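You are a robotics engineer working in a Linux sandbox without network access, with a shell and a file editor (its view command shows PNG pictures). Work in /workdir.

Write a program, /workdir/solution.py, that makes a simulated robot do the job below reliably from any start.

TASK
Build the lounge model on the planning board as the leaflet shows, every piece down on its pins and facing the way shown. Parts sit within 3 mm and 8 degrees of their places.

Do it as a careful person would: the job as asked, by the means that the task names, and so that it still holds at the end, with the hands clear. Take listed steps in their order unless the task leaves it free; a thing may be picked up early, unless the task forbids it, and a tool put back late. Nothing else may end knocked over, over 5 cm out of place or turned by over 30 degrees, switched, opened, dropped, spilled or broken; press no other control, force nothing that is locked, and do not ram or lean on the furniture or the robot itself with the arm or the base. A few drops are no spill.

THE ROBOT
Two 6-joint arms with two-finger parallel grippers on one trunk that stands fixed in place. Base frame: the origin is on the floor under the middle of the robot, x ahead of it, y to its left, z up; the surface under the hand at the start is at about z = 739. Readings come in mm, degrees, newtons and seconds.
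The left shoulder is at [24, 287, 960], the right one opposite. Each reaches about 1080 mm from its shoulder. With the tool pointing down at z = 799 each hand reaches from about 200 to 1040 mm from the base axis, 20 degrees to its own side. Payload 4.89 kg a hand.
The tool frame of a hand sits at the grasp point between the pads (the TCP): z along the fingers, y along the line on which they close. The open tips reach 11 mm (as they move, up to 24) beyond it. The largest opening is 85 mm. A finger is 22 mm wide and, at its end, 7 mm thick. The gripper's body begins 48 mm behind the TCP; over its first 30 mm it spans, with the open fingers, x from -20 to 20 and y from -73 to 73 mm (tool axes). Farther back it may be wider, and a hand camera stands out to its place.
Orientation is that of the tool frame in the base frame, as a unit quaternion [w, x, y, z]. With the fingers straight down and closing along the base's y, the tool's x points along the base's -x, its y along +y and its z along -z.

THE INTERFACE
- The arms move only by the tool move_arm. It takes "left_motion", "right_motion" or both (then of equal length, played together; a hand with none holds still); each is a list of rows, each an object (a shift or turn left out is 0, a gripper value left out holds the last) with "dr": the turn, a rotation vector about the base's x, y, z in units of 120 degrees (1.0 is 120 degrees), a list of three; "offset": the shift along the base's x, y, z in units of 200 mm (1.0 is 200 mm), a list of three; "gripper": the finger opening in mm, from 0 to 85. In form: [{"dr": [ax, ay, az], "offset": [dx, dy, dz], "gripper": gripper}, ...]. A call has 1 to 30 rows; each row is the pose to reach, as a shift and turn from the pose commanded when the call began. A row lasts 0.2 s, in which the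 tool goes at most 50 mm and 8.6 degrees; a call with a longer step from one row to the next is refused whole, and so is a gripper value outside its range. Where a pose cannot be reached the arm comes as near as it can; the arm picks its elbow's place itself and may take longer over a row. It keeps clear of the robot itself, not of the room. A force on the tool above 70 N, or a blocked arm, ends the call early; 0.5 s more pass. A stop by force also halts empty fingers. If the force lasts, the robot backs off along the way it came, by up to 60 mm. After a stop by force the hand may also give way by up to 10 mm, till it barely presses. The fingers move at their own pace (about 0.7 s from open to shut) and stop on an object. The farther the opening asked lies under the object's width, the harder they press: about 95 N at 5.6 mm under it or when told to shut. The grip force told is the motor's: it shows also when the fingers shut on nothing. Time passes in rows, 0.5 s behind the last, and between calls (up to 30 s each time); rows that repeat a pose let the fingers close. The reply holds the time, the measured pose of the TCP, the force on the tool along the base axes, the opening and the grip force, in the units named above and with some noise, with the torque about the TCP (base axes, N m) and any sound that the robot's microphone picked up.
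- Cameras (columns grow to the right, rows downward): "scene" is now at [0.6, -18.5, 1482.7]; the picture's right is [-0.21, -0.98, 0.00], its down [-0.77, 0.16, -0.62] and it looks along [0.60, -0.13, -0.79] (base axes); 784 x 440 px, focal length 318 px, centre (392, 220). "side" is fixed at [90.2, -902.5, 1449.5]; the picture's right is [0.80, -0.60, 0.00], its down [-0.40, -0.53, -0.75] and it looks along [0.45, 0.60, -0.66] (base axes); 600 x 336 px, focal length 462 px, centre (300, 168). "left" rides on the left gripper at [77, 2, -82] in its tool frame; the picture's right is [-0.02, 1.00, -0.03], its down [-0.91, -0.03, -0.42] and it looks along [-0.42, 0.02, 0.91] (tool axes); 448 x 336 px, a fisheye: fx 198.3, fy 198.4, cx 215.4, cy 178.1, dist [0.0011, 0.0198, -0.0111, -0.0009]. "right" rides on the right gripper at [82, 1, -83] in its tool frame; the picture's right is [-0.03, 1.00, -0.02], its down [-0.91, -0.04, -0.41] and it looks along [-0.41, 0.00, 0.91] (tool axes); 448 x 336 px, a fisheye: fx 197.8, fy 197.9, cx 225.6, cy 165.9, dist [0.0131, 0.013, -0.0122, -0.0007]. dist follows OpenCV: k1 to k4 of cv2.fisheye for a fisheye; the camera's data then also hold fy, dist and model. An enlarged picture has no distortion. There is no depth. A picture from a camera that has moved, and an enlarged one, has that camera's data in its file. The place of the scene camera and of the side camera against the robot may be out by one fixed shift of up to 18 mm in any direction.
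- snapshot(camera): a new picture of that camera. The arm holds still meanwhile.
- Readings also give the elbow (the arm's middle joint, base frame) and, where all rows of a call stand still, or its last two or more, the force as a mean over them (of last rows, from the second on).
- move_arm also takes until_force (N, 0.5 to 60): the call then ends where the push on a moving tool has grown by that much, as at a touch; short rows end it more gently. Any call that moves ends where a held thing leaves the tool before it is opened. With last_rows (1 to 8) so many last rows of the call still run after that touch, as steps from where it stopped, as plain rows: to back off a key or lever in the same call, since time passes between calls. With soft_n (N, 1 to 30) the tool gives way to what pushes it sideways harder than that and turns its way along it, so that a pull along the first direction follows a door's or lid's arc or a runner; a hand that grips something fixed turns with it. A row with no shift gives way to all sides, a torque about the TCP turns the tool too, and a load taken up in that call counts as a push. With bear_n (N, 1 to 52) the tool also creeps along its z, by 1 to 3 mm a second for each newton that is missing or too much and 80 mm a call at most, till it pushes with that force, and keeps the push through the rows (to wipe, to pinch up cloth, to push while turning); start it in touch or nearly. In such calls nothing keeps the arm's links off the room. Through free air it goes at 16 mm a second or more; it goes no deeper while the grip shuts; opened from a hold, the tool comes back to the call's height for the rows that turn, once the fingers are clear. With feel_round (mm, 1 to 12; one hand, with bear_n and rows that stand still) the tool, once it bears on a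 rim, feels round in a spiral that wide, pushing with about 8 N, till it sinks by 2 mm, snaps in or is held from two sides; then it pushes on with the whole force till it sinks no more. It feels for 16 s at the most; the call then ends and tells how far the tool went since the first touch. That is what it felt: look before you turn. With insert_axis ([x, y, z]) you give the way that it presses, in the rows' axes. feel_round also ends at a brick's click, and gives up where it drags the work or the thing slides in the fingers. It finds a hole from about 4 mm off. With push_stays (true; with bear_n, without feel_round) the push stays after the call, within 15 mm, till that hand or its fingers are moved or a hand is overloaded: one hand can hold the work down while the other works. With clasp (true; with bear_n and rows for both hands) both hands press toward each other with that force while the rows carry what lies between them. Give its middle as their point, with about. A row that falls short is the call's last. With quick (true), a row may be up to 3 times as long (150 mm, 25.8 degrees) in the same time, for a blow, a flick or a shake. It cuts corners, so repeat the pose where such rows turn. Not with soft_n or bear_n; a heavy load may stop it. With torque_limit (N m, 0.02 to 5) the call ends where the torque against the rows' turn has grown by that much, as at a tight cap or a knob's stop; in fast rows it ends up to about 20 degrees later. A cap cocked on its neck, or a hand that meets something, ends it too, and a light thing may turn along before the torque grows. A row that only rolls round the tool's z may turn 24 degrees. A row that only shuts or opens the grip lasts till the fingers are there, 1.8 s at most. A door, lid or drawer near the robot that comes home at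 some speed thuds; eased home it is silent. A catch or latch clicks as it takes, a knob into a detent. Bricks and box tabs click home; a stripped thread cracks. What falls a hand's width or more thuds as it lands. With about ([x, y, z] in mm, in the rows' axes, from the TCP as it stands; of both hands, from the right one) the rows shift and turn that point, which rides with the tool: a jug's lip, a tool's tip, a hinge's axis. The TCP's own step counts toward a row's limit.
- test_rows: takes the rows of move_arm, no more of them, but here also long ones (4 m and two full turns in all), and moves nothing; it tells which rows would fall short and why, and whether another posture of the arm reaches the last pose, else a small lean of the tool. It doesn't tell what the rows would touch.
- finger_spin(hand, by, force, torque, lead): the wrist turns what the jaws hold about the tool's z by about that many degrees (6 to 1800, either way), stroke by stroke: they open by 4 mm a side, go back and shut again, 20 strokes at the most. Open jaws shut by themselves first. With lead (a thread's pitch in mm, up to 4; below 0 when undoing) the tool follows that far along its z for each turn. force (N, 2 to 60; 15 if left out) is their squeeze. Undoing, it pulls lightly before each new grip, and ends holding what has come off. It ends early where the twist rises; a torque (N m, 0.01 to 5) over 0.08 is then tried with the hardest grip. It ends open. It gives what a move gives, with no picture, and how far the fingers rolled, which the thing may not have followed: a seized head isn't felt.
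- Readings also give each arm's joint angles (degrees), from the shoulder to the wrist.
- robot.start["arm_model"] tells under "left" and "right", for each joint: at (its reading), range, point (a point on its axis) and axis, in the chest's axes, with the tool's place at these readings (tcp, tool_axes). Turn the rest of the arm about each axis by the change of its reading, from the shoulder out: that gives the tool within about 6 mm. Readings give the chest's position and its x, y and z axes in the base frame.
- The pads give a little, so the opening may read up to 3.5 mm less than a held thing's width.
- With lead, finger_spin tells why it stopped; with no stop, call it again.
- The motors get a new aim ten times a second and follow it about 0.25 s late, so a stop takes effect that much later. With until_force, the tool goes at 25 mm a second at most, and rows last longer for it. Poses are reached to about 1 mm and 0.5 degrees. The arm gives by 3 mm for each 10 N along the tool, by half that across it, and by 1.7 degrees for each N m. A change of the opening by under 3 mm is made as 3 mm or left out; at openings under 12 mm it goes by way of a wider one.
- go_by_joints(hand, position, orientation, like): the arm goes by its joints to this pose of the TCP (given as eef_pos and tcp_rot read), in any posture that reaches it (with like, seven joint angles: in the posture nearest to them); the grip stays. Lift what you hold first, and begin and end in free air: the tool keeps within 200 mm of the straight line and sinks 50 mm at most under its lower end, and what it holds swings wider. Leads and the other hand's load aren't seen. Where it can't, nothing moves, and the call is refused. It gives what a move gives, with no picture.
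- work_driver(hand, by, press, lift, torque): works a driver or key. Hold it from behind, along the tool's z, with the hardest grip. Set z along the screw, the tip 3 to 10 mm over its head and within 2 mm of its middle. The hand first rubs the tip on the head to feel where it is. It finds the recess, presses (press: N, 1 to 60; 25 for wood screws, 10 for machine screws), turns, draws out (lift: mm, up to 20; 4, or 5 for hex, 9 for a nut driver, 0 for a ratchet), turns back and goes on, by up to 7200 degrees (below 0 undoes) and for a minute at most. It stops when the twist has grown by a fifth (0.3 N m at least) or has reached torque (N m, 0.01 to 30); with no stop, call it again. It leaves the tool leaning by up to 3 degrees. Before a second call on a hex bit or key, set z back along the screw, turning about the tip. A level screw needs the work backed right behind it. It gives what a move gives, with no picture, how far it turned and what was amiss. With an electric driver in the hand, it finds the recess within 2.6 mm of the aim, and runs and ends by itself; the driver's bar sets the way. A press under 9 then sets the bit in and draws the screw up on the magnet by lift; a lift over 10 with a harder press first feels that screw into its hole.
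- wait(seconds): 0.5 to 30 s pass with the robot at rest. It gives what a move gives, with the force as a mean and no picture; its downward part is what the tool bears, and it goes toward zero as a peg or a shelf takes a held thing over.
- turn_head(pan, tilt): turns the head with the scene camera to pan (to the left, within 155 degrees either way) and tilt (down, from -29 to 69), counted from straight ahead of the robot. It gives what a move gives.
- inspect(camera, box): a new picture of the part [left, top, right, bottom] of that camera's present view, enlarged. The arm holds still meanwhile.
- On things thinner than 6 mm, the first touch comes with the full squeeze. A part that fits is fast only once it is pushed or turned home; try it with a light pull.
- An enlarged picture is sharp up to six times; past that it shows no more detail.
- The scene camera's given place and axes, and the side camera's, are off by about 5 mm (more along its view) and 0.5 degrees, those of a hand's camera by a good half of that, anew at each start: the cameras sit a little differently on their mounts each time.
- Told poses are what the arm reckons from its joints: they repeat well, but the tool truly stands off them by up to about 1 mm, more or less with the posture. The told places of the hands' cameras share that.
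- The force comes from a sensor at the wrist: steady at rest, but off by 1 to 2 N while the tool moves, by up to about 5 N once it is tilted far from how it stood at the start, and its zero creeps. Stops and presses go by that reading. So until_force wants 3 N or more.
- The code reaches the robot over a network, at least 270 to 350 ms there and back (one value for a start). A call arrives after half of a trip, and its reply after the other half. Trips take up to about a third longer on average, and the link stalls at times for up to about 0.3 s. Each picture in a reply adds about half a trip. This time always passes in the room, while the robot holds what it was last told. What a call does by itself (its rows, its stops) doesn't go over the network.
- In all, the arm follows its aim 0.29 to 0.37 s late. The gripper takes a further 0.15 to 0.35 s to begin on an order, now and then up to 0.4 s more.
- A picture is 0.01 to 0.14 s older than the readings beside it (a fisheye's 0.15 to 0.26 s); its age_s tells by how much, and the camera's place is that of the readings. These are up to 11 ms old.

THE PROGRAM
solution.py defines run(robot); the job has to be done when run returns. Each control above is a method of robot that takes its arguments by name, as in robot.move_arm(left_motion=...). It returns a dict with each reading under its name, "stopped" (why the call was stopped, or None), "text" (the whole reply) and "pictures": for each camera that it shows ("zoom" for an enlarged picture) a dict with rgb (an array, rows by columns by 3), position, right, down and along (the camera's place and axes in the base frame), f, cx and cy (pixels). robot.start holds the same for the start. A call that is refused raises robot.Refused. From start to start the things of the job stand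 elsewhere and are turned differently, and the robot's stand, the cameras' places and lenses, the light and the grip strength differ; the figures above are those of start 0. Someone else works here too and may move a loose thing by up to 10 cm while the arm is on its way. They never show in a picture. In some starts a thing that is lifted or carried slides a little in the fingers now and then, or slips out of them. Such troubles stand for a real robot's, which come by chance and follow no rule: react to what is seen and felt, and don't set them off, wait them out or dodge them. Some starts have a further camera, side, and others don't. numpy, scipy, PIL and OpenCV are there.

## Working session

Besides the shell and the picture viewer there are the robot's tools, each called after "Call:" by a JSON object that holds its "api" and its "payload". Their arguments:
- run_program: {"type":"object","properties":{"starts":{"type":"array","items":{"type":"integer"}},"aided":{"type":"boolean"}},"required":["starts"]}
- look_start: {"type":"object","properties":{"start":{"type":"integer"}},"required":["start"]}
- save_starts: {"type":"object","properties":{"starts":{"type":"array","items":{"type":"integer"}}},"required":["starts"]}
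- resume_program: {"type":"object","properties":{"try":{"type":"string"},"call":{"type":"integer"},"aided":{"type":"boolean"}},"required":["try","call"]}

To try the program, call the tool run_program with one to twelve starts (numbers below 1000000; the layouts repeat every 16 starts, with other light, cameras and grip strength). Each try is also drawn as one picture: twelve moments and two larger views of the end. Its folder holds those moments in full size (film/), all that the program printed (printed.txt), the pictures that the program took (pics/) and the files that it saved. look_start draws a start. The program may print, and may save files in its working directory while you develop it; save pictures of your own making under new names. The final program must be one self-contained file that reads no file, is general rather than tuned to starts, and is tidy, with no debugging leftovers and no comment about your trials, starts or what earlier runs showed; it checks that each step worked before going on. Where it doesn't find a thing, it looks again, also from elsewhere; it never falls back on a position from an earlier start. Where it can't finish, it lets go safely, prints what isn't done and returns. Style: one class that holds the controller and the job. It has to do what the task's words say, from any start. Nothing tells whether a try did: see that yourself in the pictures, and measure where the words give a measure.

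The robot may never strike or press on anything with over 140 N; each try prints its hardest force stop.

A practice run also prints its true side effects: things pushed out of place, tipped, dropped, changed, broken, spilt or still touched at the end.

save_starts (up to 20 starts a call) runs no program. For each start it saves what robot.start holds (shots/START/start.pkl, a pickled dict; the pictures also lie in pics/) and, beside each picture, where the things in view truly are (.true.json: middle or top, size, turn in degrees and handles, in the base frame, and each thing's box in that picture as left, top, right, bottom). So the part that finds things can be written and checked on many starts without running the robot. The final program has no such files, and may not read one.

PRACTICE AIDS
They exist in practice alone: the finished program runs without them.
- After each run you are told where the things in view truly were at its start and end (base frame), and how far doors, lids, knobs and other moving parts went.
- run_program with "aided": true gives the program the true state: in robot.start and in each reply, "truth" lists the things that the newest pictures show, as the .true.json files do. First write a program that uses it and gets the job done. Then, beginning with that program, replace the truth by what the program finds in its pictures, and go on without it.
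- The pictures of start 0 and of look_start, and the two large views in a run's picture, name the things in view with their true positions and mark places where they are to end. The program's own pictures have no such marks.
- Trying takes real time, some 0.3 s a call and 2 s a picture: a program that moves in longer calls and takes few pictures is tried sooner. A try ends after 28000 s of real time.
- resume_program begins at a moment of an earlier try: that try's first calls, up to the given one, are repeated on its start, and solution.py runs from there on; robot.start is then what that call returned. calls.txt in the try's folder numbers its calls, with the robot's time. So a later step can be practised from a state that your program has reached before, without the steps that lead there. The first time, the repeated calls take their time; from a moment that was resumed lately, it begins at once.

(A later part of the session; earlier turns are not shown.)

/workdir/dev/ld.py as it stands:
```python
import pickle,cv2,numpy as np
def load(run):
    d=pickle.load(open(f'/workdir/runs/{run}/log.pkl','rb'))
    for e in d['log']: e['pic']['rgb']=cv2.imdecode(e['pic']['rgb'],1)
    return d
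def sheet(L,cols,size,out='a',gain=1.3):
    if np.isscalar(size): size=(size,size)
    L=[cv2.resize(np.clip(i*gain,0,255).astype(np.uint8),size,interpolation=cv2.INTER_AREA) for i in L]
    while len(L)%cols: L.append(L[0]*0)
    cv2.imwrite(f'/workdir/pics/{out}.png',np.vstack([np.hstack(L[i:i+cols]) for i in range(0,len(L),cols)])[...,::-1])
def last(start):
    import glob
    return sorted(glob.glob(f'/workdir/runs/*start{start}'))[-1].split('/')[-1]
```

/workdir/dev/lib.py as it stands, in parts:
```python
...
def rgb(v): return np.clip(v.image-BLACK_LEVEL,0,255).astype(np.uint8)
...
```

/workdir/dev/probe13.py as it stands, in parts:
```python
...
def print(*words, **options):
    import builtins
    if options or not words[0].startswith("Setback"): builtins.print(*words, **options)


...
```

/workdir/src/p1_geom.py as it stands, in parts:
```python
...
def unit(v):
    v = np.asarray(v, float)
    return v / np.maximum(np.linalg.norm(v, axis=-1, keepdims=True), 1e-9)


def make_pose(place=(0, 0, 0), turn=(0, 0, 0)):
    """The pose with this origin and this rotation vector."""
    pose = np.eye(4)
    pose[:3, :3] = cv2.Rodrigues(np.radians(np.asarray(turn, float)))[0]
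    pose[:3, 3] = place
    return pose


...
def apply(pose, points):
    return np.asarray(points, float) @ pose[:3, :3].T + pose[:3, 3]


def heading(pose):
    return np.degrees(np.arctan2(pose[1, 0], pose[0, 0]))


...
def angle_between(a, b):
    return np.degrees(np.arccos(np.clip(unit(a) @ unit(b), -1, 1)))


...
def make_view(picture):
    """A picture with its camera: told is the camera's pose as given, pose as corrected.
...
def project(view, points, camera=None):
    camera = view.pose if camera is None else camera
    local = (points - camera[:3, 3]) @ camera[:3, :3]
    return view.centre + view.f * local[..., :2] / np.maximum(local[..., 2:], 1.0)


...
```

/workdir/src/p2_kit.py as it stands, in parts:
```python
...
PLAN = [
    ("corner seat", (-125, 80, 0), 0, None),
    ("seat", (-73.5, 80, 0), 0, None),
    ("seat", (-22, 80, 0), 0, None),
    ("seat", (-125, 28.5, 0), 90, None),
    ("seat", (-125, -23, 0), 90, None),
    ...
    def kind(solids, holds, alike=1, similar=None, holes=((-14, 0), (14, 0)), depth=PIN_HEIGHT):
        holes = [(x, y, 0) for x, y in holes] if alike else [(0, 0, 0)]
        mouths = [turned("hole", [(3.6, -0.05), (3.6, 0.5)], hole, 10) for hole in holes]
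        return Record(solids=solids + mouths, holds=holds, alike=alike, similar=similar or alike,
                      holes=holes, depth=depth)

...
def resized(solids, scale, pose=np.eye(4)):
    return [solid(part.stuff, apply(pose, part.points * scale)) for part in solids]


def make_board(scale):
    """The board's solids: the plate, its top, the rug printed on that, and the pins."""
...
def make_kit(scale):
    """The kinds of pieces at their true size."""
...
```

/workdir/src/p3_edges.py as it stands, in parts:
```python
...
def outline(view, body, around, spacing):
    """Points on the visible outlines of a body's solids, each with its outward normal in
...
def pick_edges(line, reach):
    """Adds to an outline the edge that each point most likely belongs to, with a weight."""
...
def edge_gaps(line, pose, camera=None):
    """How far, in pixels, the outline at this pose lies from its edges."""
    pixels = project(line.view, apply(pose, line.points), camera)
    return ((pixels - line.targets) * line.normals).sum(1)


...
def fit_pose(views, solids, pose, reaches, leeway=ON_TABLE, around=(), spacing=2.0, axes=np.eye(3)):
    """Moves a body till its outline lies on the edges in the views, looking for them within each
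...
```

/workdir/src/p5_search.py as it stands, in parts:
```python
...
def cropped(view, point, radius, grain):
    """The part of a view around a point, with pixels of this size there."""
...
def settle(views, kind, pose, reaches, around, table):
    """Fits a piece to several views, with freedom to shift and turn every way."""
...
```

Call:
{"api": "run_program", "payload": {"starts": [186,187,188,189,190,191,192,193,194,195,196,197]}}

```text
start 186: the program ran to its end; ended at 1154 s after 446 calls; force stops 0; side effects: none; picture: runs/019_start186/film.png
truly, at the start (base frame, mm): planning board middle [726.0, -141.0, 748.0], turned -87.0 degrees; model seat middle [834.0, -454.0, 747.0], turned 152.0 degrees; model backrest middle [465.0, -540.0, 744.0], turned -56.0 degrees; model seat middle [498.0, 166.0, 747.0], turned -99.0 degrees; model corner backrest middle [874.0, 104.0, 744.0], turned 75.0 degrees; model backrest middle [614.0, -596.0, 744.0], turned -108.0 degrees; model seat middle [945.0, 189.0, 747.0], turned 55.0 degrees; model backrest middle [836.0, -605.0, 744.0], turned -48.0 degrees; model table top middle [640.0, 105.0, 737.0], turned 97.0 degrees; model seat middle [811.0, 180.0, 747.0], turned -34.0 degrees; model backrest middle [756.0, -645.0, 744.0], turned -77.0 degrees; model corner seat middle [683.0, 320.0, 747.0], turned -60.0 degrees; model lamp stand middle [400.0, -410.0, 770.0], turned 112.0 degrees; model armrest middle [790.0, 99.0, 750.0], turned -101.0 degrees; model armrest middle [483.0, -222.0, 750.0], turned -8.0 degrees; model table frame middle [524.0, -69.0, 746.0], turned -10.0 degrees
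truly, at the end (base frame, mm): planning board middle [726.0, -141.0, 748.0], turned -87.0 degrees; model seat middle [746.0, -17.0, 767.0], turned 3.0 degrees; model backrest middle [695.0, -3.0, 788.0], turned 3.0 degrees; model seat middle [803.0, -115.0, 767.0], turned -87.0 degrees; model corner backrest middle [797.0, -14.0, 788.0], turned -86.0 degrees; model backrest middle [746.0, 0.0, 788.0], turned 3.0 degrees; model seat middle [696.0, -20.0, 767.0], turned 3.0 degrees; model backrest middle [817.0, -64.0, 788.0], turned 93.0 degrees; model table top middle [715.0, -106.0, 779.0], turned 93.0 degrees; model seat middle [800.0, -65.0, 767.0], turned -87.0 degrees; model backrest middle [820.0, -114.0, 788.0], turned 93.0 degrees; model corner seat middle [797.0, -14.0, 767.0], turned -87.0 degrees; model lamp stand middle [620.0, -24.0, 790.0], turned 151.0 degrees; model armrest middle [663.0, -22.0, 770.0], turned -87.0 degrees; model armrest middle [804.0, -149.0, 770.0], turned 3.0 degrees; model table frame middle [715.0, -107.0, 766.0], turned -87.0 degrees
Setback: the corner seat slipped out of the fingers.
Setback: the seat slipped out of the fingers.
The lounge is built.

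start 187: the program ran to its end; ended at 918 s after 398 calls; force stops 0; side effects: none; picture: runs/019_start187/film.png
truly, at the start (base frame, mm): planning board middle [763.0, -78.0, 760.0], turned -83.0 degrees; model seat middle [748.0, 193.0, 758.0], turned -107.0 degrees; model backrest middle [814.0, -345.0, 755.0], turned -114.0 degrees; model seat middle [440.0, 207.0, 758.0], turned -133.0 degrees; model corner backrest middle [770.0, 387.0, 755.0], turned -117.0 degrees; model backrest middle [528.0, -208.0, 755.0], turned -48.0 degrees; model seat middle [583.0, 411.0, 758.0], turned 163.0 degrees; model backrest middle [547.0, -9.0, 755.0], turned 45.0 degrees; model table top middle [520.0, 291.0, 747.0], turned -15.0 degrees; model seat middle [644.0, -451.0, 758.0], turned 63.0 degrees; model backrest middle [920.0, -318.0, 755.0], turned -63.0 degrees; model corner seat middle [849.0, 171.0, 758.0], turned 104.0 degrees; model lamp stand middle [469.0, -311.0, 783.0], turned -150.0 degrees; model armrest middle [748.0, -454.0, 762.0], turned 112.0 degrees; model armrest middle [825.0, -483.0, 762.0], turned 11.0 degrees; model table frame middle [537.0, -490.0, 757.0], turned 140.0 degrees
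truly, at the end (base frame, mm): planning board middle [763.0, -78.0, 760.0], turned -83.0 degrees; model seat middle [777.0, 57.0, 779.0], turned 8.0 degrees; model backrest middle [720.0, 68.0, 802.0], turned -173.0 degrees; model seat middle [837.0, 10.0, 779.0], turned -83.0 degrees; model corner backrest middle [831.0, 63.0, 802.0], turned -83.0 degrees; model backrest middle [856.0, 11.0, 802.0], turned -82.0 degrees; model seat middle [723.0, 50.0, 779.0], turned 7.0 degrees; model backrest middle [862.0, -41.0, 802.0], turned 97.0 degrees; model table top middle [751.0, -42.0, 792.0], turned -83.0 degrees; model seat middle [844.0, -44.0, 779.0], turned -83.0 degrees; model backrest middle [774.0, 75.0, 802.0], turned 7.0 degrees; model corner seat middle [830.0, 63.0, 779.0], turned -83.0 degrees; model lamp stand middle [641.0, 40.0, 804.0], turned -125.0 degrees; model armrest middle [687.0, 45.0, 783.0], turned -83.0 degrees; model armrest middle [848.0, -80.0, 783.0], turned 7.0 degrees; model table frame middle [750.0, -42.0, 778.0], turned -83.0 degrees
The lounge is built.

start 188: the program ran to its end; ended at 1045 s after 433 calls; force stops 0; side effects: none; picture: runs/019_start188/film.png
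truly, at the start (base frame, mm): planning board middle [700.0, -61.0, 764.0], turned -78.0 degrees; model seat middle [716.0, 179.0, 762.0], turned 119.0 degrees; model backrest middle [788.0, -429.0, 759.0], turned -3.0 degrees; model seat middle [502.0, 167.0, 762.0], turned 170.0 degrees; model corner backrest middle [470.0, 104.0, 759.0], turned 160.0 degrees; model backrest middle [649.0, -384.0, 759.0], turned 50.0 degrees; model seat middle [606.0, -344.0, 762.0], turned 180.0 degrees; model backrest middle [470.0, -479.0, 759.0], turned -178.0 degrees; model table top middle [587.0, 180.0, 752.0], turned 86.0 degrees; model seat middle [811.0, -347.0, 762.0], turned 102.0 degrees; model backrest middle [654.0, -483.0, 759.0], turned -70.0 degrees; model corner seat middle [861.0, 173.0, 762.0], turned -160.0 degrees; model lamp stand middle [788.0, -508.0, 787.0], turned -178.0 degrees; model armrest middle [371.0, -395.0, 766.0], turned 28.0 degrees; model armrest middle [532.0, -115.0, 766.0], turned -58.0 degrees; model table frame middle [806.0, 415.0, 761.0], turned -126.0 degrees
truly, at the end (base frame, mm): planning board middle [700.0, -61.0, 764.0], turned -78.0 degrees; model seat middle [651.0, 60.0, 783.0], turned 11.0 degrees; model backrest middle [699.0, 88.0, 806.0], turned 12.0 degrees; model seat middle [702.0, 71.0, 783.0], turned 12.0 degrees; model corner backrest middle [754.0, 82.0, 806.0], turned -78.0 degrees; model backrest middle [794.0, -19.0, 806.0], turned 101.0 degrees; model seat middle [765.0, 30.0, 783.0], turned -79.0 degrees; model backrest middle [647.0, 78.0, 806.0], turned -168.0 degrees; model table top middle [685.0, -28.0, 796.0], turned 102.0 degrees; model seat middle [776.0, -22.0, 783.0], turned -79.0 degrees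; model backrest middle [783.0, 34.0, 806.0], turned 102.0 degrees; model corner seat middle [754.0, 82.0, 783.0], turned -78.0 degrees; model lamp stand middle [572.0, 44.0, 807.0], turned -131.0 degrees; model armrest middle [616.0, 53.0, 787.0], turned 102.0 degrees; model armrest middle [784.0, -56.0, 787.0], turned 12.0 degrees; model table frame middle [685.0, -27.0, 782.0], turned 102.0 degrees
Setback: the corner seat is not where it was.
The lounge is built.

start 189: the program ran to its end; ended at 911 s after 397 calls; force stops 0; side effects: none; picture: runs/019_start189/film.png
truly, at the start (base frame, mm): planning board middle [631.0, -40.0, 766.0], turned -110.0 degrees; model seat middle [765.0, 201.0, 764.0], turned -16.0 degrees; model backrest middle [654.0, -385.0, 761.0], turned -142.0 degrees; model seat middle [367.0, 34.0, 764.0], turned 82.0 degrees; model corner backrest middle [513.0, -561.0, 761.0], turned -165.0 degrees; model backrest middle [741.0, -281.0, 761.0], turned -5.0 degrees; model seat middle [776.0, 288.0, 764.0], turned 0.0 degrees; model backrest middle [736.0, -415.0, 761.0], turned 100.0 degrees; model table top middle [488.0, 185.0, 754.0], turned -125.0 degrees; model seat middle [857.0, -387.0, 764.0], turned 75.0 degrees; model backrest middle [632.0, 301.0, 761.0], turned -69.0 degrees; model corner seat middle [713.0, 449.0, 764.0], turned -175.0 degrees; model lamp stand middle [513.0, -358.0, 788.0], turned -31.0 degrees; model armrest middle [701.0, -578.0, 768.0], turned 99.0 degrees; model armrest middle [410.0, -61.0, 768.0], turned 145.0 degrees; model table frame middle [491.0, 287.0, 763.0], turned 45.0 degrees
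truly, at the end (base frame, mm): planning board middle [631.0, -40.0, 766.0], turned -110.0 degrees; model seat middle [716.0, -47.0, 785.0], turned -110.0 degrees; model backrest middle [733.0, -53.0, 807.0], turned -110.0 degrees; model seat middle [703.0, 70.0, 785.0], turned -20.0 degrees; model corner backrest middle [752.0, 52.0, 807.0], turned -110.0 degrees; model backrest middle [750.0, -3.0, 807.0], turned 70.0 degrees; model seat middle [734.0, 3.0, 785.0], turned -110.0 degrees; model backrest middle [659.0, 106.0, 807.0], turned 160.0 degrees; model table top middle [636.0, -3.0, 798.0], turned -111.0 degrees; model seat middle [653.0, 88.0, 785.0], turned -20.0 degrees; model backrest middle [708.0, 87.0, 807.0], turned -20.0 degrees; model corner seat middle [752.0, 52.0, 785.0], turned -110.0 degrees; model lamp stand middle [578.0, 116.0, 809.0], turned 21.0 degrees; model armrest middle [620.0, 100.0, 788.0], turned -110.0 degrees; model armrest middle [704.0, -80.0, 788.0], turned 159.0 degrees; model table frame middle [636.0, -3.0, 784.0], turned -110.0 degrees
The lounge is built.

start 190: the program ran to its end; ended at 1097 s after 452 calls; force stops 0; side effects: none; picture: runs/019_start190/film.png
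truly, at the start (base frame, mm): planning board middle [824.0, -124.0, 757.0], turned -105.0 degrees; model seat middle [672.0, 294.0, 755.0], turned 109.0 degrees; model backrest middle [738.0, -466.0, 752.0], turned 64.0 degrees; model seat middle [809.0, -362.0, 755.0], turned 148.0 degrees; model corner backrest middle [946.0, 60.0, 752.0], turned -48.0 degrees; model backrest middle [728.0, -344.0, 752.0], turned 69.0 degrees; model seat middle [797.0, 292.0, 755.0], turned 102.0 degrees; model backrest middle [858.0, 372.0, 752.0], turned -136.0 degrees; model table top middle [813.0, 187.0, 744.0], turned -28.0 degrees; model seat middle [669.0, 34.0, 755.0], turned -155.0 degrees; model backrest middle [916.0, -540.0, 752.0], turned 170.0 degrees; model corner seat middle [844.0, -473.0, 755.0], turned 76.0 degrees; model lamp stand middle [572.0, -358.0, 779.0], turned 62.0 degrees; model armrest middle [616.0, -171.0, 759.0], turned -55.0 degrees; model armrest middle [552.0, -512.0, 759.0], turned -89.0 degrees; model table frame middle [613.0, -399.0, 754.0], turned 170.0 degrees
truly, at the end (base frame, mm): planning board middle [824.0, -123.0, 757.0], turned -105.0 degrees; model seat middle [835.0, 4.0, 775.0], turned -16.0 degrees; model backrest middle [839.0, 21.0, 797.0], turned -15.0 degrees; model seat middle [908.0, -123.0, 775.0], turned -105.0 degrees; model corner backrest middle [935.0, -23.0, 797.0], turned -105.0 degrees; model backrest middle [925.0, -128.0, 797.0], turned 75.0 degrees; model seat middle [885.0, -9.0, 775.0], turned -15.0 degrees; model backrest middle [890.0, 7.0, 797.0], turned 165.0 degrees; model table top middle [826.0, -87.0, 788.0], turned -105.0 degrees; model seat middle [921.0, -73.0, 775.0], turned -105.0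 degrees; model backrest middle [938.0, -77.0, 797.0], turned -105.0 degrees; model corner seat middle [935.0, -23.0, 775.0], turned -105.0 degrees; model lamp stand middle [759.0, 25.0, 799.0], turned 83.0 degrees; model armrest middle [801.0, 14.0, 779.0], turned 75.0 degrees; model armrest middle [899.0, -156.0, 779.0], turned -15.0 degrees; model table frame middle [826.0, -87.0, 774.0], turned -105.0 degrees
Setback: the table top slipped out of the fingers.
The lounge is built.

start 191: the program ran to its end; ended at 994 s after 404 calls; force stops 0; side effects: none; picture: runs/019_start191/film.png
truly, at the start (base frame, mm): planning board middle [773.0, -63.0, 754.0], turned -91.0 degrees; model seat middle [666.0, 394.0, 753.0], turned -142.0 degrees; model backrest middle [597.0, -484.0, 750.0], turned -136.0 degrees; model seat middle [557.0, 278.0, 753.0], turned 144.0 degrees; model corner backrest middle [714.0, 146.0, 750.0], turned -169.0 degrees; model backrest middle [664.0, -471.0, 750.0], turned -24.0 degrees; model seat middle [756.0, 230.0, 753.0], turned 174.0 degrees; model backrest middle [553.0, -532.0, 750.0], turned -112.0 degrees; model table top middle [886.0, 269.0, 743.0], turned -13.0 degrees; model seat middle [653.0, 265.0, 753.0], turned 60.0 degrees; model backrest middle [833.0, -344.0, 750.0], turned 33.0 degrees; model corner seat middle [472.0, 96.0, 753.0], turned -100.0 degrees; model lamp stand middle [885.0, -615.0, 775.0], turned -127.0 degrees; model armrest middle [898.0, 409.0, 756.0], turned -120.0 degrees; model armrest middle [713.0, -353.0, 756.0], turned 119.0 degrees; model table frame middle [528.0, -238.0, 752.0], turned -127.0 degrees
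truly, at the end (base frame, mm): planning board middle [773.0, -63.0, 754.0], turned -91.0 degrees; model seat middle [801.0, 53.0, 771.0], turned -1.0 degrees; model backrest middle [801.0, 69.0, 792.0], turned 179.0 degrees; model seat middle [848.0, -43.0, 771.0], turned -91.0 degrees; model corner backrest middle [849.0, 53.0, 792.0], turned -91.0 degrees; model backrest middle [865.0, 4.0, 792.0], turned 89.0 degrees; model seat middle [753.0, 54.0, 771.0], turned 0.0 degrees; model backrest middle [752.0, 70.0, 792.0], turned -1.0 degrees; model table top middle [766.0, -30.0, 783.0], turned -91.0 degrees; model seat middle [848.0, 4.0, 771.0], turned -91.0 degrees; model backrest middle [865.0, -43.0, 792.0], turned 90.0 degrees; model corner seat middle [849.0, 53.0, 771.0], turned -91.0 degrees; model lamp stand middle [680.0, 55.0, 793.0], turned -74.0 degrees; model armrest middle [720.0, 54.0, 775.0], turned 89.0 degrees; model armrest middle [847.0, -76.0, 775.0], turned 179.0 degrees; model table frame middle [766.0, -31.0, 770.0], turned -90.0 degrees
The lounge is built.

start 192: the program ran to its end; ended at 845 s after 374 calls; force stops 0; side effects: none; picture: runs/019_start192/film.png
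truly, at the start (base frame, mm): planning board middle [565.0, -111.0, 756.0], turned 173.0 degrees; model seat middle [483.0, 132.0, 755.0], turned 134.0 degrees; model backrest middle [736.0, -537.0, 752.0], turned 123.0 degrees; model seat middle [573.0, 326.0, 755.0], turned 131.0 degrees; model corner backrest middle [664.0, -600.0, 752.0], turned 149.0 degrees; model backrest middle [578.0, -321.0, 752.0], turned 92.0 degrees; model seat middle [916.0, 184.0, 755.0], turned 75.0 degrees; model backrest middle [546.0, -386.0, 752.0], turned 133.0 degrees; model table top middle [395.0, 348.0, 744.0], turned 30.0 degrees; model seat middle [698.0, 267.0, 755.0], turned -93.0 degrees; model backrest middle [868.0, -401.0, 752.0], turned 33.0 degrees; model corner seat middle [697.0, 117.0, 755.0], turned 141.0 degrees; model lamp stand middle [571.0, -534.0, 778.0], turned -76.0 degrees; model armrest middle [765.0, -605.0, 758.0], turned -2.0 degrees; model armrest middle [612.0, -420.0, 758.0], turned 1.0 degrees; model table frame middle [579.0, 144.0, 754.0], turned -145.0 degrees
truly, at the end (base frame, mm): planning board middle [565.0, -111.0, 756.0], turned 173.0 degrees; model seat middle [628.0, -199.0, 774.0], turned 173.0 degrees; model backrest middle [575.0, -210.0, 796.0], turned 173.0 degrees; model seat middle [684.0, -154.0, 774.0], turned -97.0 degrees; model corner backrest middle [678.0, -206.0, 796.0], turned 173.0 degrees; model backrest middle [702.0, -157.0, 796.0], turned -97.0 degrees; model seat middle [690.0, -104.0, 774.0], turned -98.0 degrees; model backrest middle [626.0, -216.0, 796.0], turned 173.0 degrees; model table top middle [601.0, -107.0, 787.0], turned -7.0 degrees; model seat middle [577.0, -192.0, 774.0], turned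 173.0 degrees; model backrest middle [708.0, -106.0, 796.0], turned 83.0 degrees; model corner seat middle [678.0, -205.0, 774.0], turned 173.0 degrees; model lamp stand middle [700.0, -27.0, 798.0], turned -14.0 degrees; model armrest middle [694.0, -69.0, 778.0], turned -7.0 degrees; model armrest middle [543.0, -189.0, 778.0], turned 83.0 degrees; model table frame middle [600.0, -108.0, 773.0], turned 173.0 degrees
The lounge is built.

start 193: the program ran to its end; ended at 964 s after 396 calls; force stops 0; side effects: none; picture: runs/019_start193/film.png
truly, at the start (base frame, mm): planning board middle [716.0, 120.0, 753.0], turned -89.0 degrees; model seat middle [747.0, -265.0, 752.0], turned 96.0 degrees; model backrest middle [835.0, -314.0, 749.0], turned -151.0 degrees; model seat middle [676.0, 379.0, 752.0], turned 114.0 degrees; model corner backrest middle [743.0, 574.0, 749.0], turned 171.0 degrees; model backrest middle [846.0, -130.0, 749.0], turned 12.0 degrees; model seat middle [484.0, 43.0, 752.0], turned -29.0 degrees; model backrest middle [856.0, -187.0, 749.0], turned 77.0 degrees; model table top middle [571.0, 580.0, 741.0], turned -117.0 degrees; model seat middle [588.0, 427.0, 752.0], turned 83.0 degrees; model backrest middle [509.0, 222.0, 749.0], turned 103.0 degrees; model corner seat middle [753.0, 429.0, 752.0], turned -135.0 degrees; model lamp stand middle [462.0, -41.0, 776.0], turned -100.0 degrees; model armrest middle [678.0, -224.0, 755.0], turned 88.0 degrees; model armrest middle [555.0, -210.0, 755.0], turned -81.0 degrees; model table frame middle [543.0, 332.0, 751.0], turned 22.0 degrees
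truly, at the end (base frame, mm): planning board middle [716.0, 120.0, 753.0], turned -89.0 degrees; model seat middle [690.0, 247.0, 772.0], turned 1.0 degrees; model backrest middle [690.0, 264.0, 794.0], turned 1.0 degrees; model seat middle [742.0, 247.0, 772.0], turned 1.0 degrees; model corner backrest middle [795.0, 249.0, 794.0], turned -89.0 degrees; model backrest middle [815.0, 144.0, 794.0], turned 91.0 degrees; model seat middle [796.0, 196.0, 772.0], turned -89.0 degrees; model backrest middle [742.0, 265.0, 794.0], turned 1.0 degrees; model table top middle [707.0, 155.0, 785.0], turned -89.0 degrees; model seat middle [797.0, 144.0, 772.0], turned -89.0 degrees; model backrest middle [814.0, 197.0, 794.0], turned 91.0 degrees; model corner seat middle [794.0, 249.0, 772.0], turned -89.0 degrees; model lamp stand middle [611.0, 246.0, 796.0], turned -64.0 degrees; model armrest middle [655.0, 246.0, 776.0], turned 91.0 degrees; model armrest middle [797.0, 109.0, 776.0], turned 1.0 degrees; model table frame middle [707.0, 155.0, 771.0], turned -89.0 degrees
The lounge is built.

start 194: the program ran to its end; ended at 1039 s after 414 calls; force stops 0; side effects: none; picture: runs/019_start194/film.png
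truly, at the start (base frame, mm): planning board middle [710.0, 52.0, 747.0], turned -79.0 degrees; model seat middle [450.0, 165.0, 746.0], turned -166.0 degrees; model backrest middle [421.0, -218.0, 743.0], turned 125.0 degrees; model seat middle [729.0, 300.0, 746.0], turned -13.0 degrees; model corner backrest middle [880.0, -281.0, 743.0], turned -147.0 degrees; model backrest middle [508.0, -87.0, 743.0], turned 2.0 degrees; model seat middle [700.0, 453.0, 746.0], turned 39.0 degrees; model backrest middle [538.0, 288.0, 743.0], turned 84.0 degrees; model table top middle [488.0, 514.0, 735.0], turned -45.0 degrees; model seat middle [499.0, 400.0, 746.0], turned -25.0 degrees; model backrest middle [769.0, -200.0, 743.0], turned -94.0 degrees; model corner seat middle [635.0, 345.0, 746.0], turned -30.0 degrees; model lamp stand middle [794.0, -136.0, 768.0], turned -121.0 degrees; model armrest middle [481.0, 36.0, 749.0], turned -98.0 degrees; model armrest middle [815.0, -297.0, 749.0], turned -115.0 degrees; model table frame middle [669.0, -350.0, 745.0], turned -88.0 degrees
truly, at the end (base frame, mm): planning board middle [710.0, 52.0, 747.0], turned -80.0 degrees; model seat middle [666.0, 166.0, 765.0], turned 11.0 degrees; model backrest middle [711.0, 192.0, 786.0], turned -169.0 degrees; model seat middle [772.0, 136.0, 765.0], turned -79.0 degrees; model corner backrest middle [763.0, 185.0, 786.0], turned -79.0 degrees; model backrest middle [789.0, 139.0, 786.0], turned -79.0 degrees; model seat middle [782.0, 87.0, 765.0], turned -79.0 degrees; model backrest middle [798.0, 90.0, 786.0], turned 101.0 degrees; model table top middle [695.0, 84.0, 777.0], turned -79.0 degrees; model seat middle [715.0, 175.0, 765.0], turned 11.0 degrees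; model backrest middle [662.0, 183.0, 786.0], turned -169.0 degrees; model corner seat middle [763.0, 185.0, 765.0], turned -79.0 degrees; model lamp stand middle [592.0, 153.0, 788.0], turned -93.0 degrees; model armrest middle [788.0, 54.0, 768.0], turned -170.0 degrees; model armrest middle [634.0, 160.0, 768.0], turned -80.0 degrees; model table frame middle [696.0, 83.0, 764.0], turned 101.0 degrees
The lounge is built.

start 195: the program ran to its end; ended at 965 s after 414 calls; force stops 0; side effects: none; picture: runs/019_start195/film.png
truly, at the start (base frame, mm): planning board middle [509.0, -134.0, 751.0], turned -2.0 degrees; model seat middle [677.0, 21.0, 749.0], turned -84.0 degrees; model backrest middle [715.0, 188.0, 747.0], turned -142.0 degrees; model seat middle [608.0, 321.0, 749.0], turned -15.0 degrees; model corner backrest middle [922.0, -368.0, 747.0], turned -108.0 degrees; model backrest middle [686.0, -282.0, 747.0], turned 14.0 degrees; model seat middle [679.0, -532.0, 749.0], turned -24.0 degrees; model backrest middle [522.0, -581.0, 747.0], turned -127.0 degrees; model table top middle [765.0, 319.0, 739.0], turned 8.0 degrees; model seat middle [640.0, 107.0, 749.0], turned -168.0 degrees; model backrest middle [637.0, -375.0, 747.0], turned 111.0 degrees; model corner seat middle [817.0, -51.0, 749.0], turned 124.0 degrees; model lamp stand middle [758.0, -32.0, 771.0], turned -7.0 degrees; model armrest middle [745.0, -374.0, 753.0], turned -121.0 degrees; model armrest middle [758.0, -183.0, 753.0], turned -166.0 degrees; model table frame middle [396.0, 220.0, 748.0], turned 0.0 degrees
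truly, at the end (base frame, mm): planning board middle [510.0, -135.0, 751.0], turned -2.0 degrees; model seat middle [392.0, -152.0, 768.0], turned 88.0 degrees; model backrest middle [444.0, -41.0, 789.0], turned 178.0 degrees; model seat middle [492.0, -59.0, 768.0], turned -2.0 degrees; model corner backrest middle [396.0, -55.0, 789.0], turned -2.0 degrees; model backrest middle [492.0, -43.0, 789.0], turned -2.0 degrees; model seat middle [443.0, -57.0, 768.0], turned -2.0 degrees; model backrest middle [375.0, -151.0, 789.0], turned -92.0 degrees; model table top middle [476.0, -141.0, 780.0], turned -2.0 degrees; model seat middle [394.0, -103.0, 768.0], turned 88.0 degrees; model backrest middle [377.0, -103.0, 789.0], turned -92.0 degrees; model corner seat middle [396.0, -55.0, 768.0], turned -2.0 degrees; model lamp stand middle [389.0, -225.0, 790.0], turned 2.0 degrees; model armrest middle [391.0, -184.0, 771.0], turned 178.0 degrees; model armrest middle [524.0, -60.0, 771.0], turned -92.0 degrees; model table frame middle [476.0, -141.0, 767.0], turned -2.0 degrees
Setback: the lamp shade has turned in the fingers.
The lounge is built.

start 196: the program ran to its end; ended at 868 s after 387 calls; force stops 0; side effects: none; picture: runs/019_start196/film.png
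truly, at the start (base frame, mm): planning board middle [696.0, 39.0, 747.0], turned -165.0 degrees; model seat middle [860.0, 501.0, 746.0], turned 111.0 degrees; model backrest middle [595.0, -143.0, 743.0], turned 36.0 degrees; model seat middle [769.0, -200.0, 746.0], turned -106.0 degrees; model corner backrest middle [657.0, 292.0, 743.0], turned -111.0 degrees; model backrest middle [503.0, -131.0, 743.0], turned 171.0 degrees; model seat middle [853.0, 247.0, 746.0], turned 58.0 degrees; model backrest middle [963.0, -340.0, 743.0], turned -11.0 degrees; model table top middle [786.0, 302.0, 736.0], turned -123.0 degrees; model seat middle [700.0, 374.0, 746.0], turned 81.0 degrees; model backrest middle [608.0, -222.0, 743.0], turned 98.0 degrees; model corner seat middle [668.0, 527.0, 746.0], turned 91.0 degrees; model lamp stand middle [796.0, -125.0, 768.0], turned -55.0 degrees; model armrest middle [686.0, -368.0, 749.0], turned -173.0 degrees; model armrest middle [700.0, -132.0, 749.0], turned 49.0 degrees; model table frame middle [586.0, 380.0, 745.0], turned 85.0 degrees
truly, at the end (base frame, mm): planning board middle [696.0, 39.0, 747.0], turned -164.0 degrees; model seat middle [736.0, -27.0, 764.0], turned -164.0 degrees; model backrest middle [831.0, 49.0, 785.0], turned -74.0 degrees; model seat middle [782.0, -14.0, 764.0], turned -164.0 degrees; model corner backrest middle [828.0, -2.0, 785.0], turned -165.0 degrees; model backrest middle [786.0, -30.0, 785.0], turned -164.0 degrees; model seat middle [803.0, 90.0, 764.0], turned -75.0 degrees; model backrest middle [819.0, 94.0, 785.0], turned 106.0 degrees; model table top middle [725.0, 55.0, 776.0], turned -164.0 degrees; model seat middle [816.0, 45.0, 764.0], turned -74.0 degrees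; model backrest middle [740.0, -43.0, 785.0], turned -164.0 degrees; model corner seat middle [828.0, -2.0, 764.0], turned -165.0 degrees; model lamp stand middle [783.0, 161.0, 786.0], turned -38.0 degrees; model armrest middle [705.0, -36.0, 768.0], turned -75.0 degrees; model armrest middle [794.0, 122.0, 768.0], turned 15.0 degrees; model table frame middle [725.0, 55.0, 763.0], turned 15.0 degrees
The lounge is built.

start 197: the program ran to its end; ended at 958 s after 418 calls; force stops 0; side effects: none; picture: runs/019_start197/film.png
truly, at the start (base frame, mm): planning board middle [639.0, -145.0, 753.0], turned -91.0 degrees; model seat middle [488.0, 207.0, 751.0], turned -150.0 degrees; model backrest middle [412.0, -125.0, 748.0], turned -76.0 degrees; model seat middle [650.0, 190.0, 751.0], turned 24.0 degrees; model corner backrest middle [401.0, -303.0, 748.0], turned 116.0 degrees; model backrest middle [920.0, -390.0, 748.0], turned -14.0 degrees; model seat middle [819.0, 200.0, 751.0], turned 102.0 degrees; model backrest middle [533.0, -510.0, 748.0], turned -65.0 degrees; model table top middle [672.0, 394.0, 740.0], turned -123.0 degrees; model seat middle [412.0, 97.0, 751.0], turned -25.0 degrees; model backrest middle [798.0, -171.0, 748.0], turned -93.0 degrees; model corner seat middle [721.0, 62.0, 751.0], turned 89.0 degrees; model lamp stand middle [492.0, -373.0, 777.0], turned 145.0 degrees; model armrest middle [679.0, -623.0, 755.0], turned 131.0 degrees; model armrest middle [709.0, -478.0, 755.0], turned -49.0 degrees; model table frame middle [470.0, 329.0, 750.0], turned -89.0 degrees
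truly, at the end (base frame, mm): planning board middle [639.0, -145.0, 753.0], turned -91.0 degrees; model seat middle [617.0, -11.0, 773.0], turned -1.0 degrees; model backrest middle [745.0, -68.0, 796.0], turned -91.0 degrees; model seat middle [725.0, -123.0, 773.0], turned -91.0 degrees; model corner backrest middle [728.0, -13.0, 796.0], turned -91.0 degrees; model backrest middle [617.0, 8.0, 796.0], turned -1.0 degrees; model seat middle [672.0, -13.0, 773.0], turned -1.0 degrees; model backrest middle [744.0, -124.0, 796.0], turned 89.0 degrees; model table top middle [632.0, -109.0, 786.0], turned -92.0 degrees; model seat middle [726.0, -68.0, 773.0], turned -91.0 degrees; model backrest middle [673.0, 6.0, 796.0], turned -1.0 degrees; model corner seat middle [727.0, -13.0, 773.0], turned -91.0 degrees; model lamp stand middle [533.0, -10.0, 798.0], turned -161.0 degrees; model armrest middle [725.0, -160.0, 777.0], turned 179.0 degrees; model armrest middle [580.0, -11.0, 777.0], turned 89.0 degrees; model table frame middle [631.0, -108.0, 772.0], turned -92.0 degrees
The lounge is built.
```

```bash
cd /workdir; cp solution.py bak/solution_019.py; ls runs/019_start195 runs/019_start195/film; ls runs/019_start195/pics | tail -8; cd dev; python3 - <<'E'
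from lib import *
S=[]
for s in range(186,198):
    fs=sorted(glob.glob(f'/workdir/runs/019_start{s}/pics/*.png'))
    im=cv2.imread(fs[-3])[...,::-1].copy(); cv2.putText(im,str(s),(5,35),0,1.2,(255,255,0),2); S.append(im)
sheet(S,4,448,gain=1.0)
E
```

```text
runs/019_start195:
calls.txt
film
film.png
pics
printed.txt
solution.py

runs/019_start195/film:
00_0s.png
01_21s.png
02_67s.png
03_97s.png
04_146s.png
05_217s.png
06_303s.png
07_379s.png
08_552s.png
09_689s.png
10_910s.png
11_965s.png
455_zoom.json
455_zoom.png
457_zoom.json
457_zoom.png
459_zoom.json
459_zoom.png
462_zoom.json
462_zoom.png
```

View /workdir/pics/a.png

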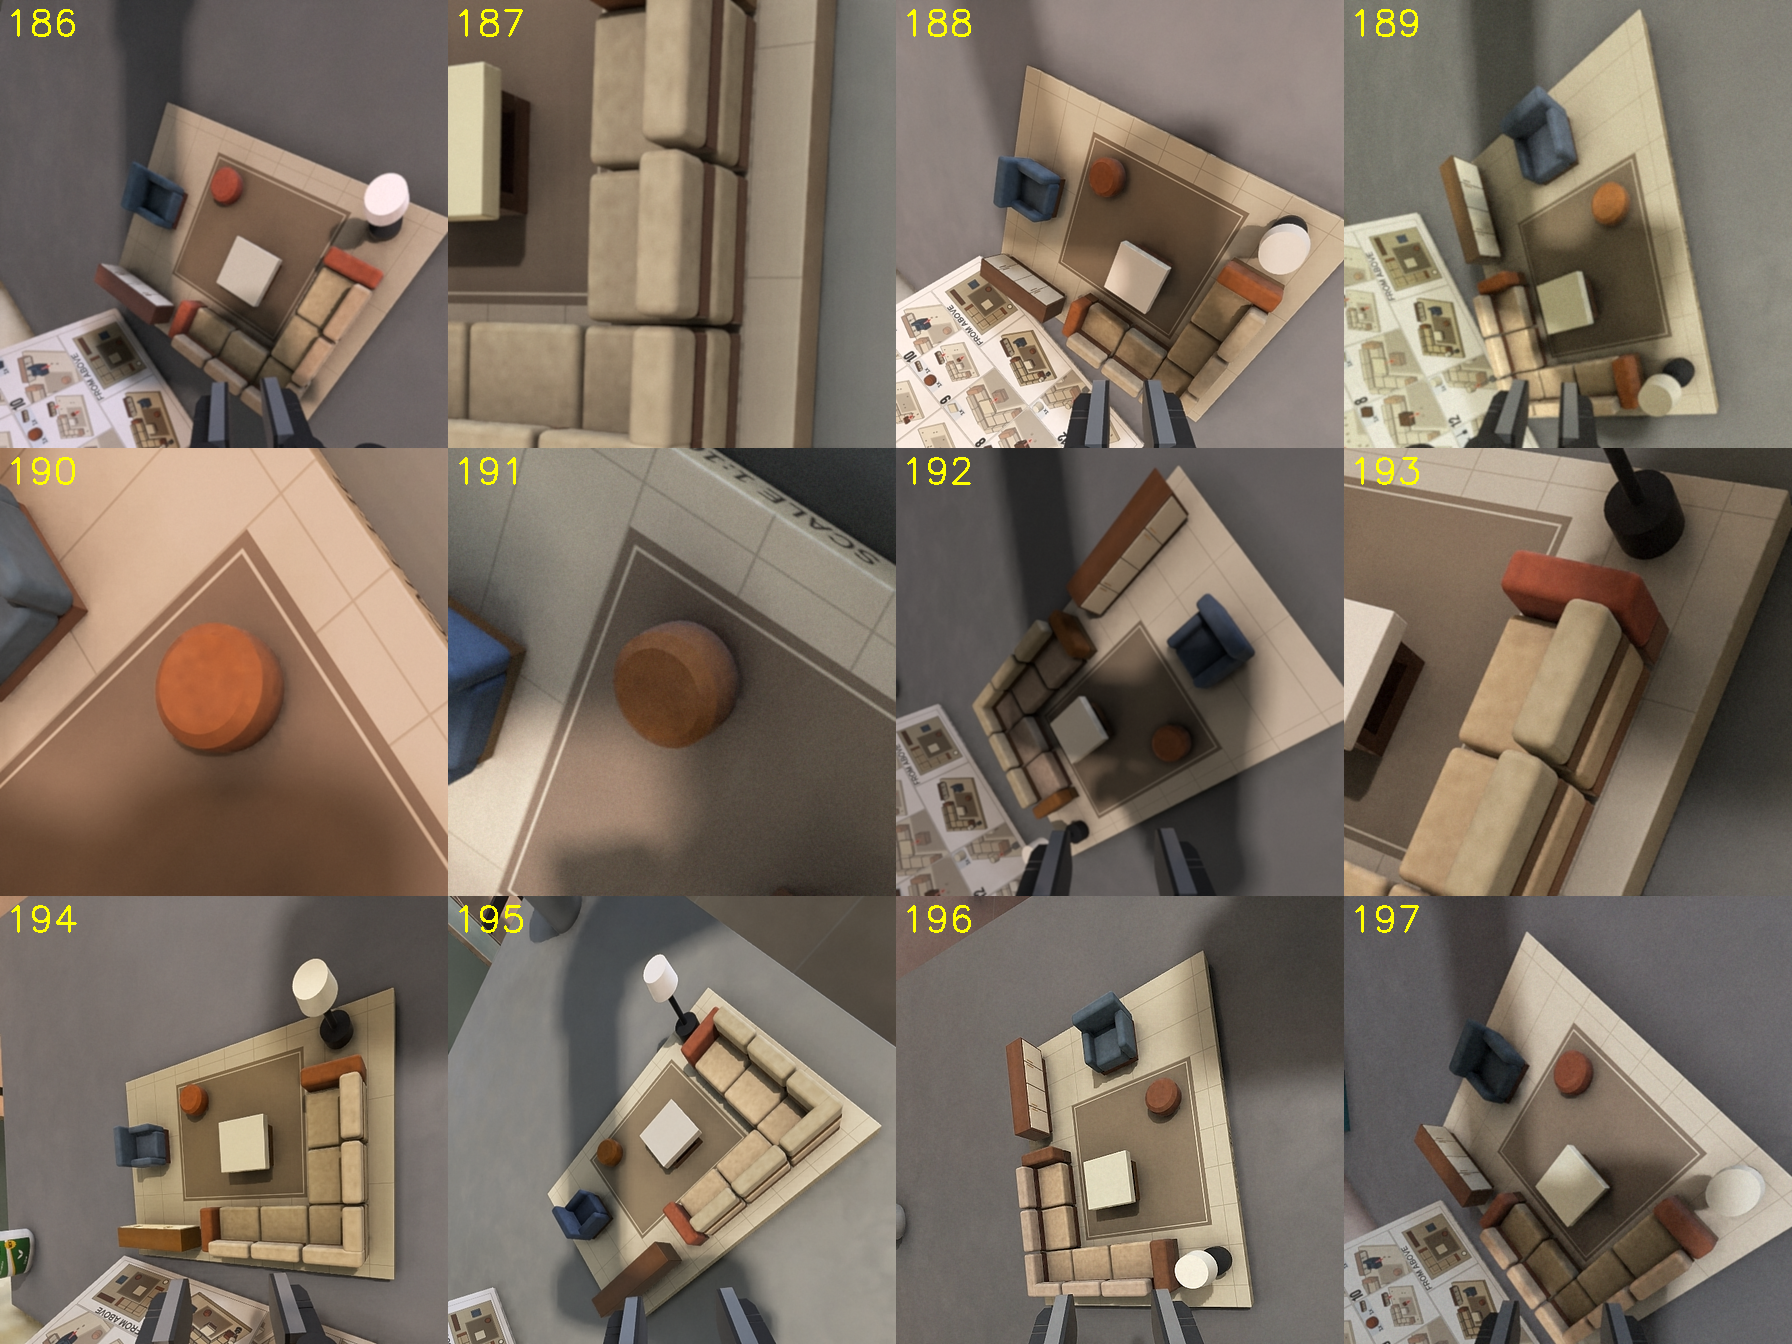

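```bash
cd /workdir/dev; export OMP_NUM_THREADS=1 OPENBLAS_NUM_THREADS=1; cat ../runs/019_start195/pics/457_zoom.json | head -c 600; echo; sed -n 1,148p ../src/p4_board.py | grep -n "^def \|\"\"\"" | head -40; tail -22 ../runs/019_start190/calls.txt | cut -c1-110
```

```text
{"position": [452.0, 40.9, 1038.3], "right": [-0.6653, 0.5498, -0.5052], "down": [0.6513, 0.7581, -0.0326], "along": [0.3651, -0.3507, -0.8624], "f": 283.6, "cx": 204.7, "cy": 352.9, "age_s": 0.206}
4:def find_board(view, near, span, turns, scales):
5:    """Searches a view for the light plate with the darker rug, within span of a point at the
6:    level of its top. Returns the match (up to 1) and the board's pose with its apparent scale."""
39:def stretched(pose, values):
40:    """A pose that holds a scale, changed by a shift, a turn and a growth in percent."""
44:def trace_board(view, plate, guess):
45:    """The plate's outline on its edges in one view, and the pose and scale that put it there."""
54:def calibrate(lines, plate, guess):
55:    """From the plate's outlines in several views: the board's pose with its scale, how each
56:    camera truly sits on its mount, and how well each view agrees with that."""
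92:def stitch(views):
93:    """One view from enlarged pictures of a camera that stood still. Where none shows, it is black."""
108:def stereo_points(views):
109:    """The points in space on which the first view agrees with the others, taken a little aside."""
138:def columns_under(points, table, cell=12):
139:    """Points that fill the space between the table and the groups of points above it."""
431 1009.4 s inspect
432 1016.3 s move_arm
433 1016.6 s inspect
434 1019.5 s move_arm
435 1019.9 s inspect
436 1022.6 s move_arm
437 1023.0 s inspect
438 1028.0 s move_arm
439 1033.0 s move_arm
440 1033.3 s inspect
441 1035.8 s move_arm
442 1036.2 s inspect
443 1038.7 s move_arm
444 1039.0 s inspect
445 1068.2 s move_arm
446 1073.0 s move_arm
447 1073.3 s inspect
448 1076.2 s move_arm
449 1076.6 s inspect
450 1079.5 s move_arm
451 1079.9 s inspect
452 1097.1 s move_arm
```

```bash
cd /workdir/dev; export OMP_NUM_THREADS=1 OPENBLAS_NUM_THREADS=1; cat > verify.py <<'E'
"""verify.py RUN 'start x y z yaw' ...: measures the four unlisted pieces in the last wide hand views"""
from lib import *
import json
def load(f):
    p=json.load(open(f[:-3]+'json')); p['rgb']=cv2.imread(f)[...,::-1]; return make_view(p)
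S=[]
for a in sys.argv[2:]:
    s,x,y,z,yaw=a.split(); x,y,z,yaw=map(float,(x,y,z,yaw))
    fs=sorted(glob.glob(f'/workdir/runs/{sys.argv[1]}_start{s}/pics/*.png'),key=lambda f:int(f.split('/')[-1].split('_')[0]))[-40:]
    V=[load(f) for f in fs]; k=max(i for i,v in enumerate(V) if v.size[0]!=v.size[1]); V=V[k+1:k+4]
    best=None
    for sc in np.arange(0.92,1.10,0.01):
        plate=make_board(sc); board=make_pose((x,y,z+3.25*sc),yaw*Z)
        f=fit_pose(V,plate[:3],board,(5,3),(1,1,0.3,0,0,0.5),spacing=4)
        g=np.concatenate([np.minimum(np.abs(edge_gaps(l,f.pose)),4) for l in [pick_edges(outline(v,(plate[:3],f.pose),[],4),4) for v in V]]).mean()
        if best is None or f.support>best[0]: best=f.support,sc,f.pose
    _,sc,board=best; kit=make_kit(sc); plate=make_board(sc)
    P=[Record(kind=kit[n],place=make_pose(np.multiply(p,sc),t*Z)) for n,p,t,_ in PLAN]
    for p in P: p.solids=resized(p.kind.solids,1,p.place)
    for v in V:
        f=fit_pose([v],plate+[q for p in P[:14]+P[17:18] for q in p.solids],board,(4,2,1.5),(5,5,5,1,1,1),[([q for p in P[14:17]+P[18:] for q in p.solids],board)],spacing=3); v.pose=board@np.linalg.inv(f.pose)@v.pose
    out=[]
    for p in (P[14],P[15],P[16],P[18]):
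        around=[(plate+[q for o in P if o is not p for q in o.solids],board)]; pose=board@p.place
        e=settle(V,p.kind,pose,(5,3,2),around,0); m=np.linalg.inv(pose)@e.pose; d=apply(m,p.kind.middle)-p.kind.middle
        t='%s xy%.1f z%+.1f t%.0f y%.0f'%(p.kind.name[-5:],np.hypot(*d[:2]),d[2],angle_between(m[:3,2],Z),heading(m))
        if p.kind.alike==1: t+=' q%.2f/flip%.2f'%(e.quality,settle(V,p.kind,pose@make_pose(turn=180*Z),(5,3,2),around,0).quality)
        out.append(t)
    print(s,'%.2f'%sc,' | '.join(out),flush=True)
    for p,r in ((P[15],95),(P[18],55)):
        pose=board@p.place; c=apply(pose,p.kind.middle)-(20*Z if r==55 else 0)
        v=max(V,key=lambda v:-unit(v.pose[:3,3]-c)@pose[:3,1] if r==95 else -unit(v.pose[:3,3]-c)[2]-(project(v,c)[1]>350))
        im=rgb(cropped(v,c,r,2*r/220.01)).copy(); cv2.putText(im,s,(3,20),0,0.7,(255,255,0),2); S.append(im)
sheet(S,8,220,gain=1.1)
E
python3 verify.py 019 '186 726 -141 748 -87' '187 763 -78 760 -83' '188 700 -61 764 -78' '189 631 -40 766 -110' '190 824 -123 757 -105' '191 773 -63 754 -91' '192 565 -111 756 173' '193 716 120 753 -89' '194 710 52 747 -79.5' '195 510 -135 751 -2' '196 696 39 747 -164.5' '197 639 -145 753 -91'
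```

```text
186 0.99 ouffe xy0.8 z+0.4 t4 y0 | board xy0.8 z-0.1 t1 y0 q0.56/flip0.32 | chair xy0.2 z-0.3 t0 y-0 q0.69/flip0.49 | shade xy0.9 z+0.1 t1 y-0
187 1.07 ouffe xy0.8 z-0.1 t9 y-0 | board xy0.3 z-0.8 t3 y0 q0.67/flip0.44 | chair xy0.4 z-0.2 t1 y0 q0.74/flip0.49 | shade xy0.9 z-0.3 t1 y0
188 1.04 ouffe xy0.5 z-0.0 t5 y-0 | board xy0.2 z-0.7 t2 y-0 q0.69/flip0.43 | chair xy0.3 z-0.3 t0 y-1 q0.72/flip0.49 | shade xy0.7 z+0.2 t0 y-0
189 1.03 ouffe xy0.7 z+0.5 t4 y0 | board xy0.1 z-1.2 t1 y-0 q0.54/flip0.37 | chair xy0.7 z-0.5 t1 y-1 q0.70/flip0.47 | shade xy2.0 z+0.9 t2 y0
190 1.00 ouffe xy0.3 z+0.9 t12 y-0 | board xy0.3 z-1.1 t2 y0 q0.67/flip0.39 | chair xy0.3 z-0.2 t1 y-0 q0.75/flip0.49 | shade xy1.4 z+0.6 t1 y-0
191 0.94 ouffe xy0.6 z+0.3 t9 y-0 | board xy0.3 z+0.0 t2 y-0 q0.63/flip0.31 | chair xy0.3 z-0.4 t1 y-0 q0.72/flip0.47 | shade xy0.8 z+0.1 t1 y-0
192 0.99 ouffe xy0.7 z-1.1 t1 y0 | board xy0.4 z-0.7 t1 y0 q0.72/flip0.52 | chair xy0.2 z-0.9 t1 y1 q0.67/flip0.41 | shade xy1.1 z+0.1 t1 y-0
193 1.01 ouffe xy0.9 z+0.3 t12 y-0 | board xy0.2 z-0.4 t2 y0 q0.59/flip0.35 | chair xy0.3 z-0.0 t2 y-1 q0.75/flip0.51 | shade xy1.3 z+0.6 t1 y0
194 0.96 ouffe xy0.2 z+0.4 t6 y0 | board xy0.4 z-0.7 t2 y0 q0.60/flip0.35 | chair xy0.3 z-0.4 t1 y-1 q0.76/flip0.55 | shade xy1.8 z+0.4 t1 y-0
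195 0.93 ouffe xy0.0 z+1.2 t19 y1 | board xy1.0 z-1.3 t2 y-0 q0.65/flip0.45 | chair xy0.6 z-0.4 t1 y-0 q0.60/flip0.47 | shade xy0.9 z-0.3 t1 y0
196 0.92 ouffe xy0.5 z+0.3 t5 y0 | board xy0.4 z-0.7 t2 y0 q0.66/flip0.44 | chair xy0.5 z+0.0 t0 y0 q0.76/flip0.50 | shade xy1.1 z+0.3 t1 y0
197 1.08 ouffe xy0.2 z+0.0 t5 y-0 | board xy0.9 z-1.0 t3 y0 q0.62/flip0.45 | chair xy0.4 z-0.3 t0 y1 q0.73/flip0.47 | shade xy0.8 z-0.2 t0 y0
```

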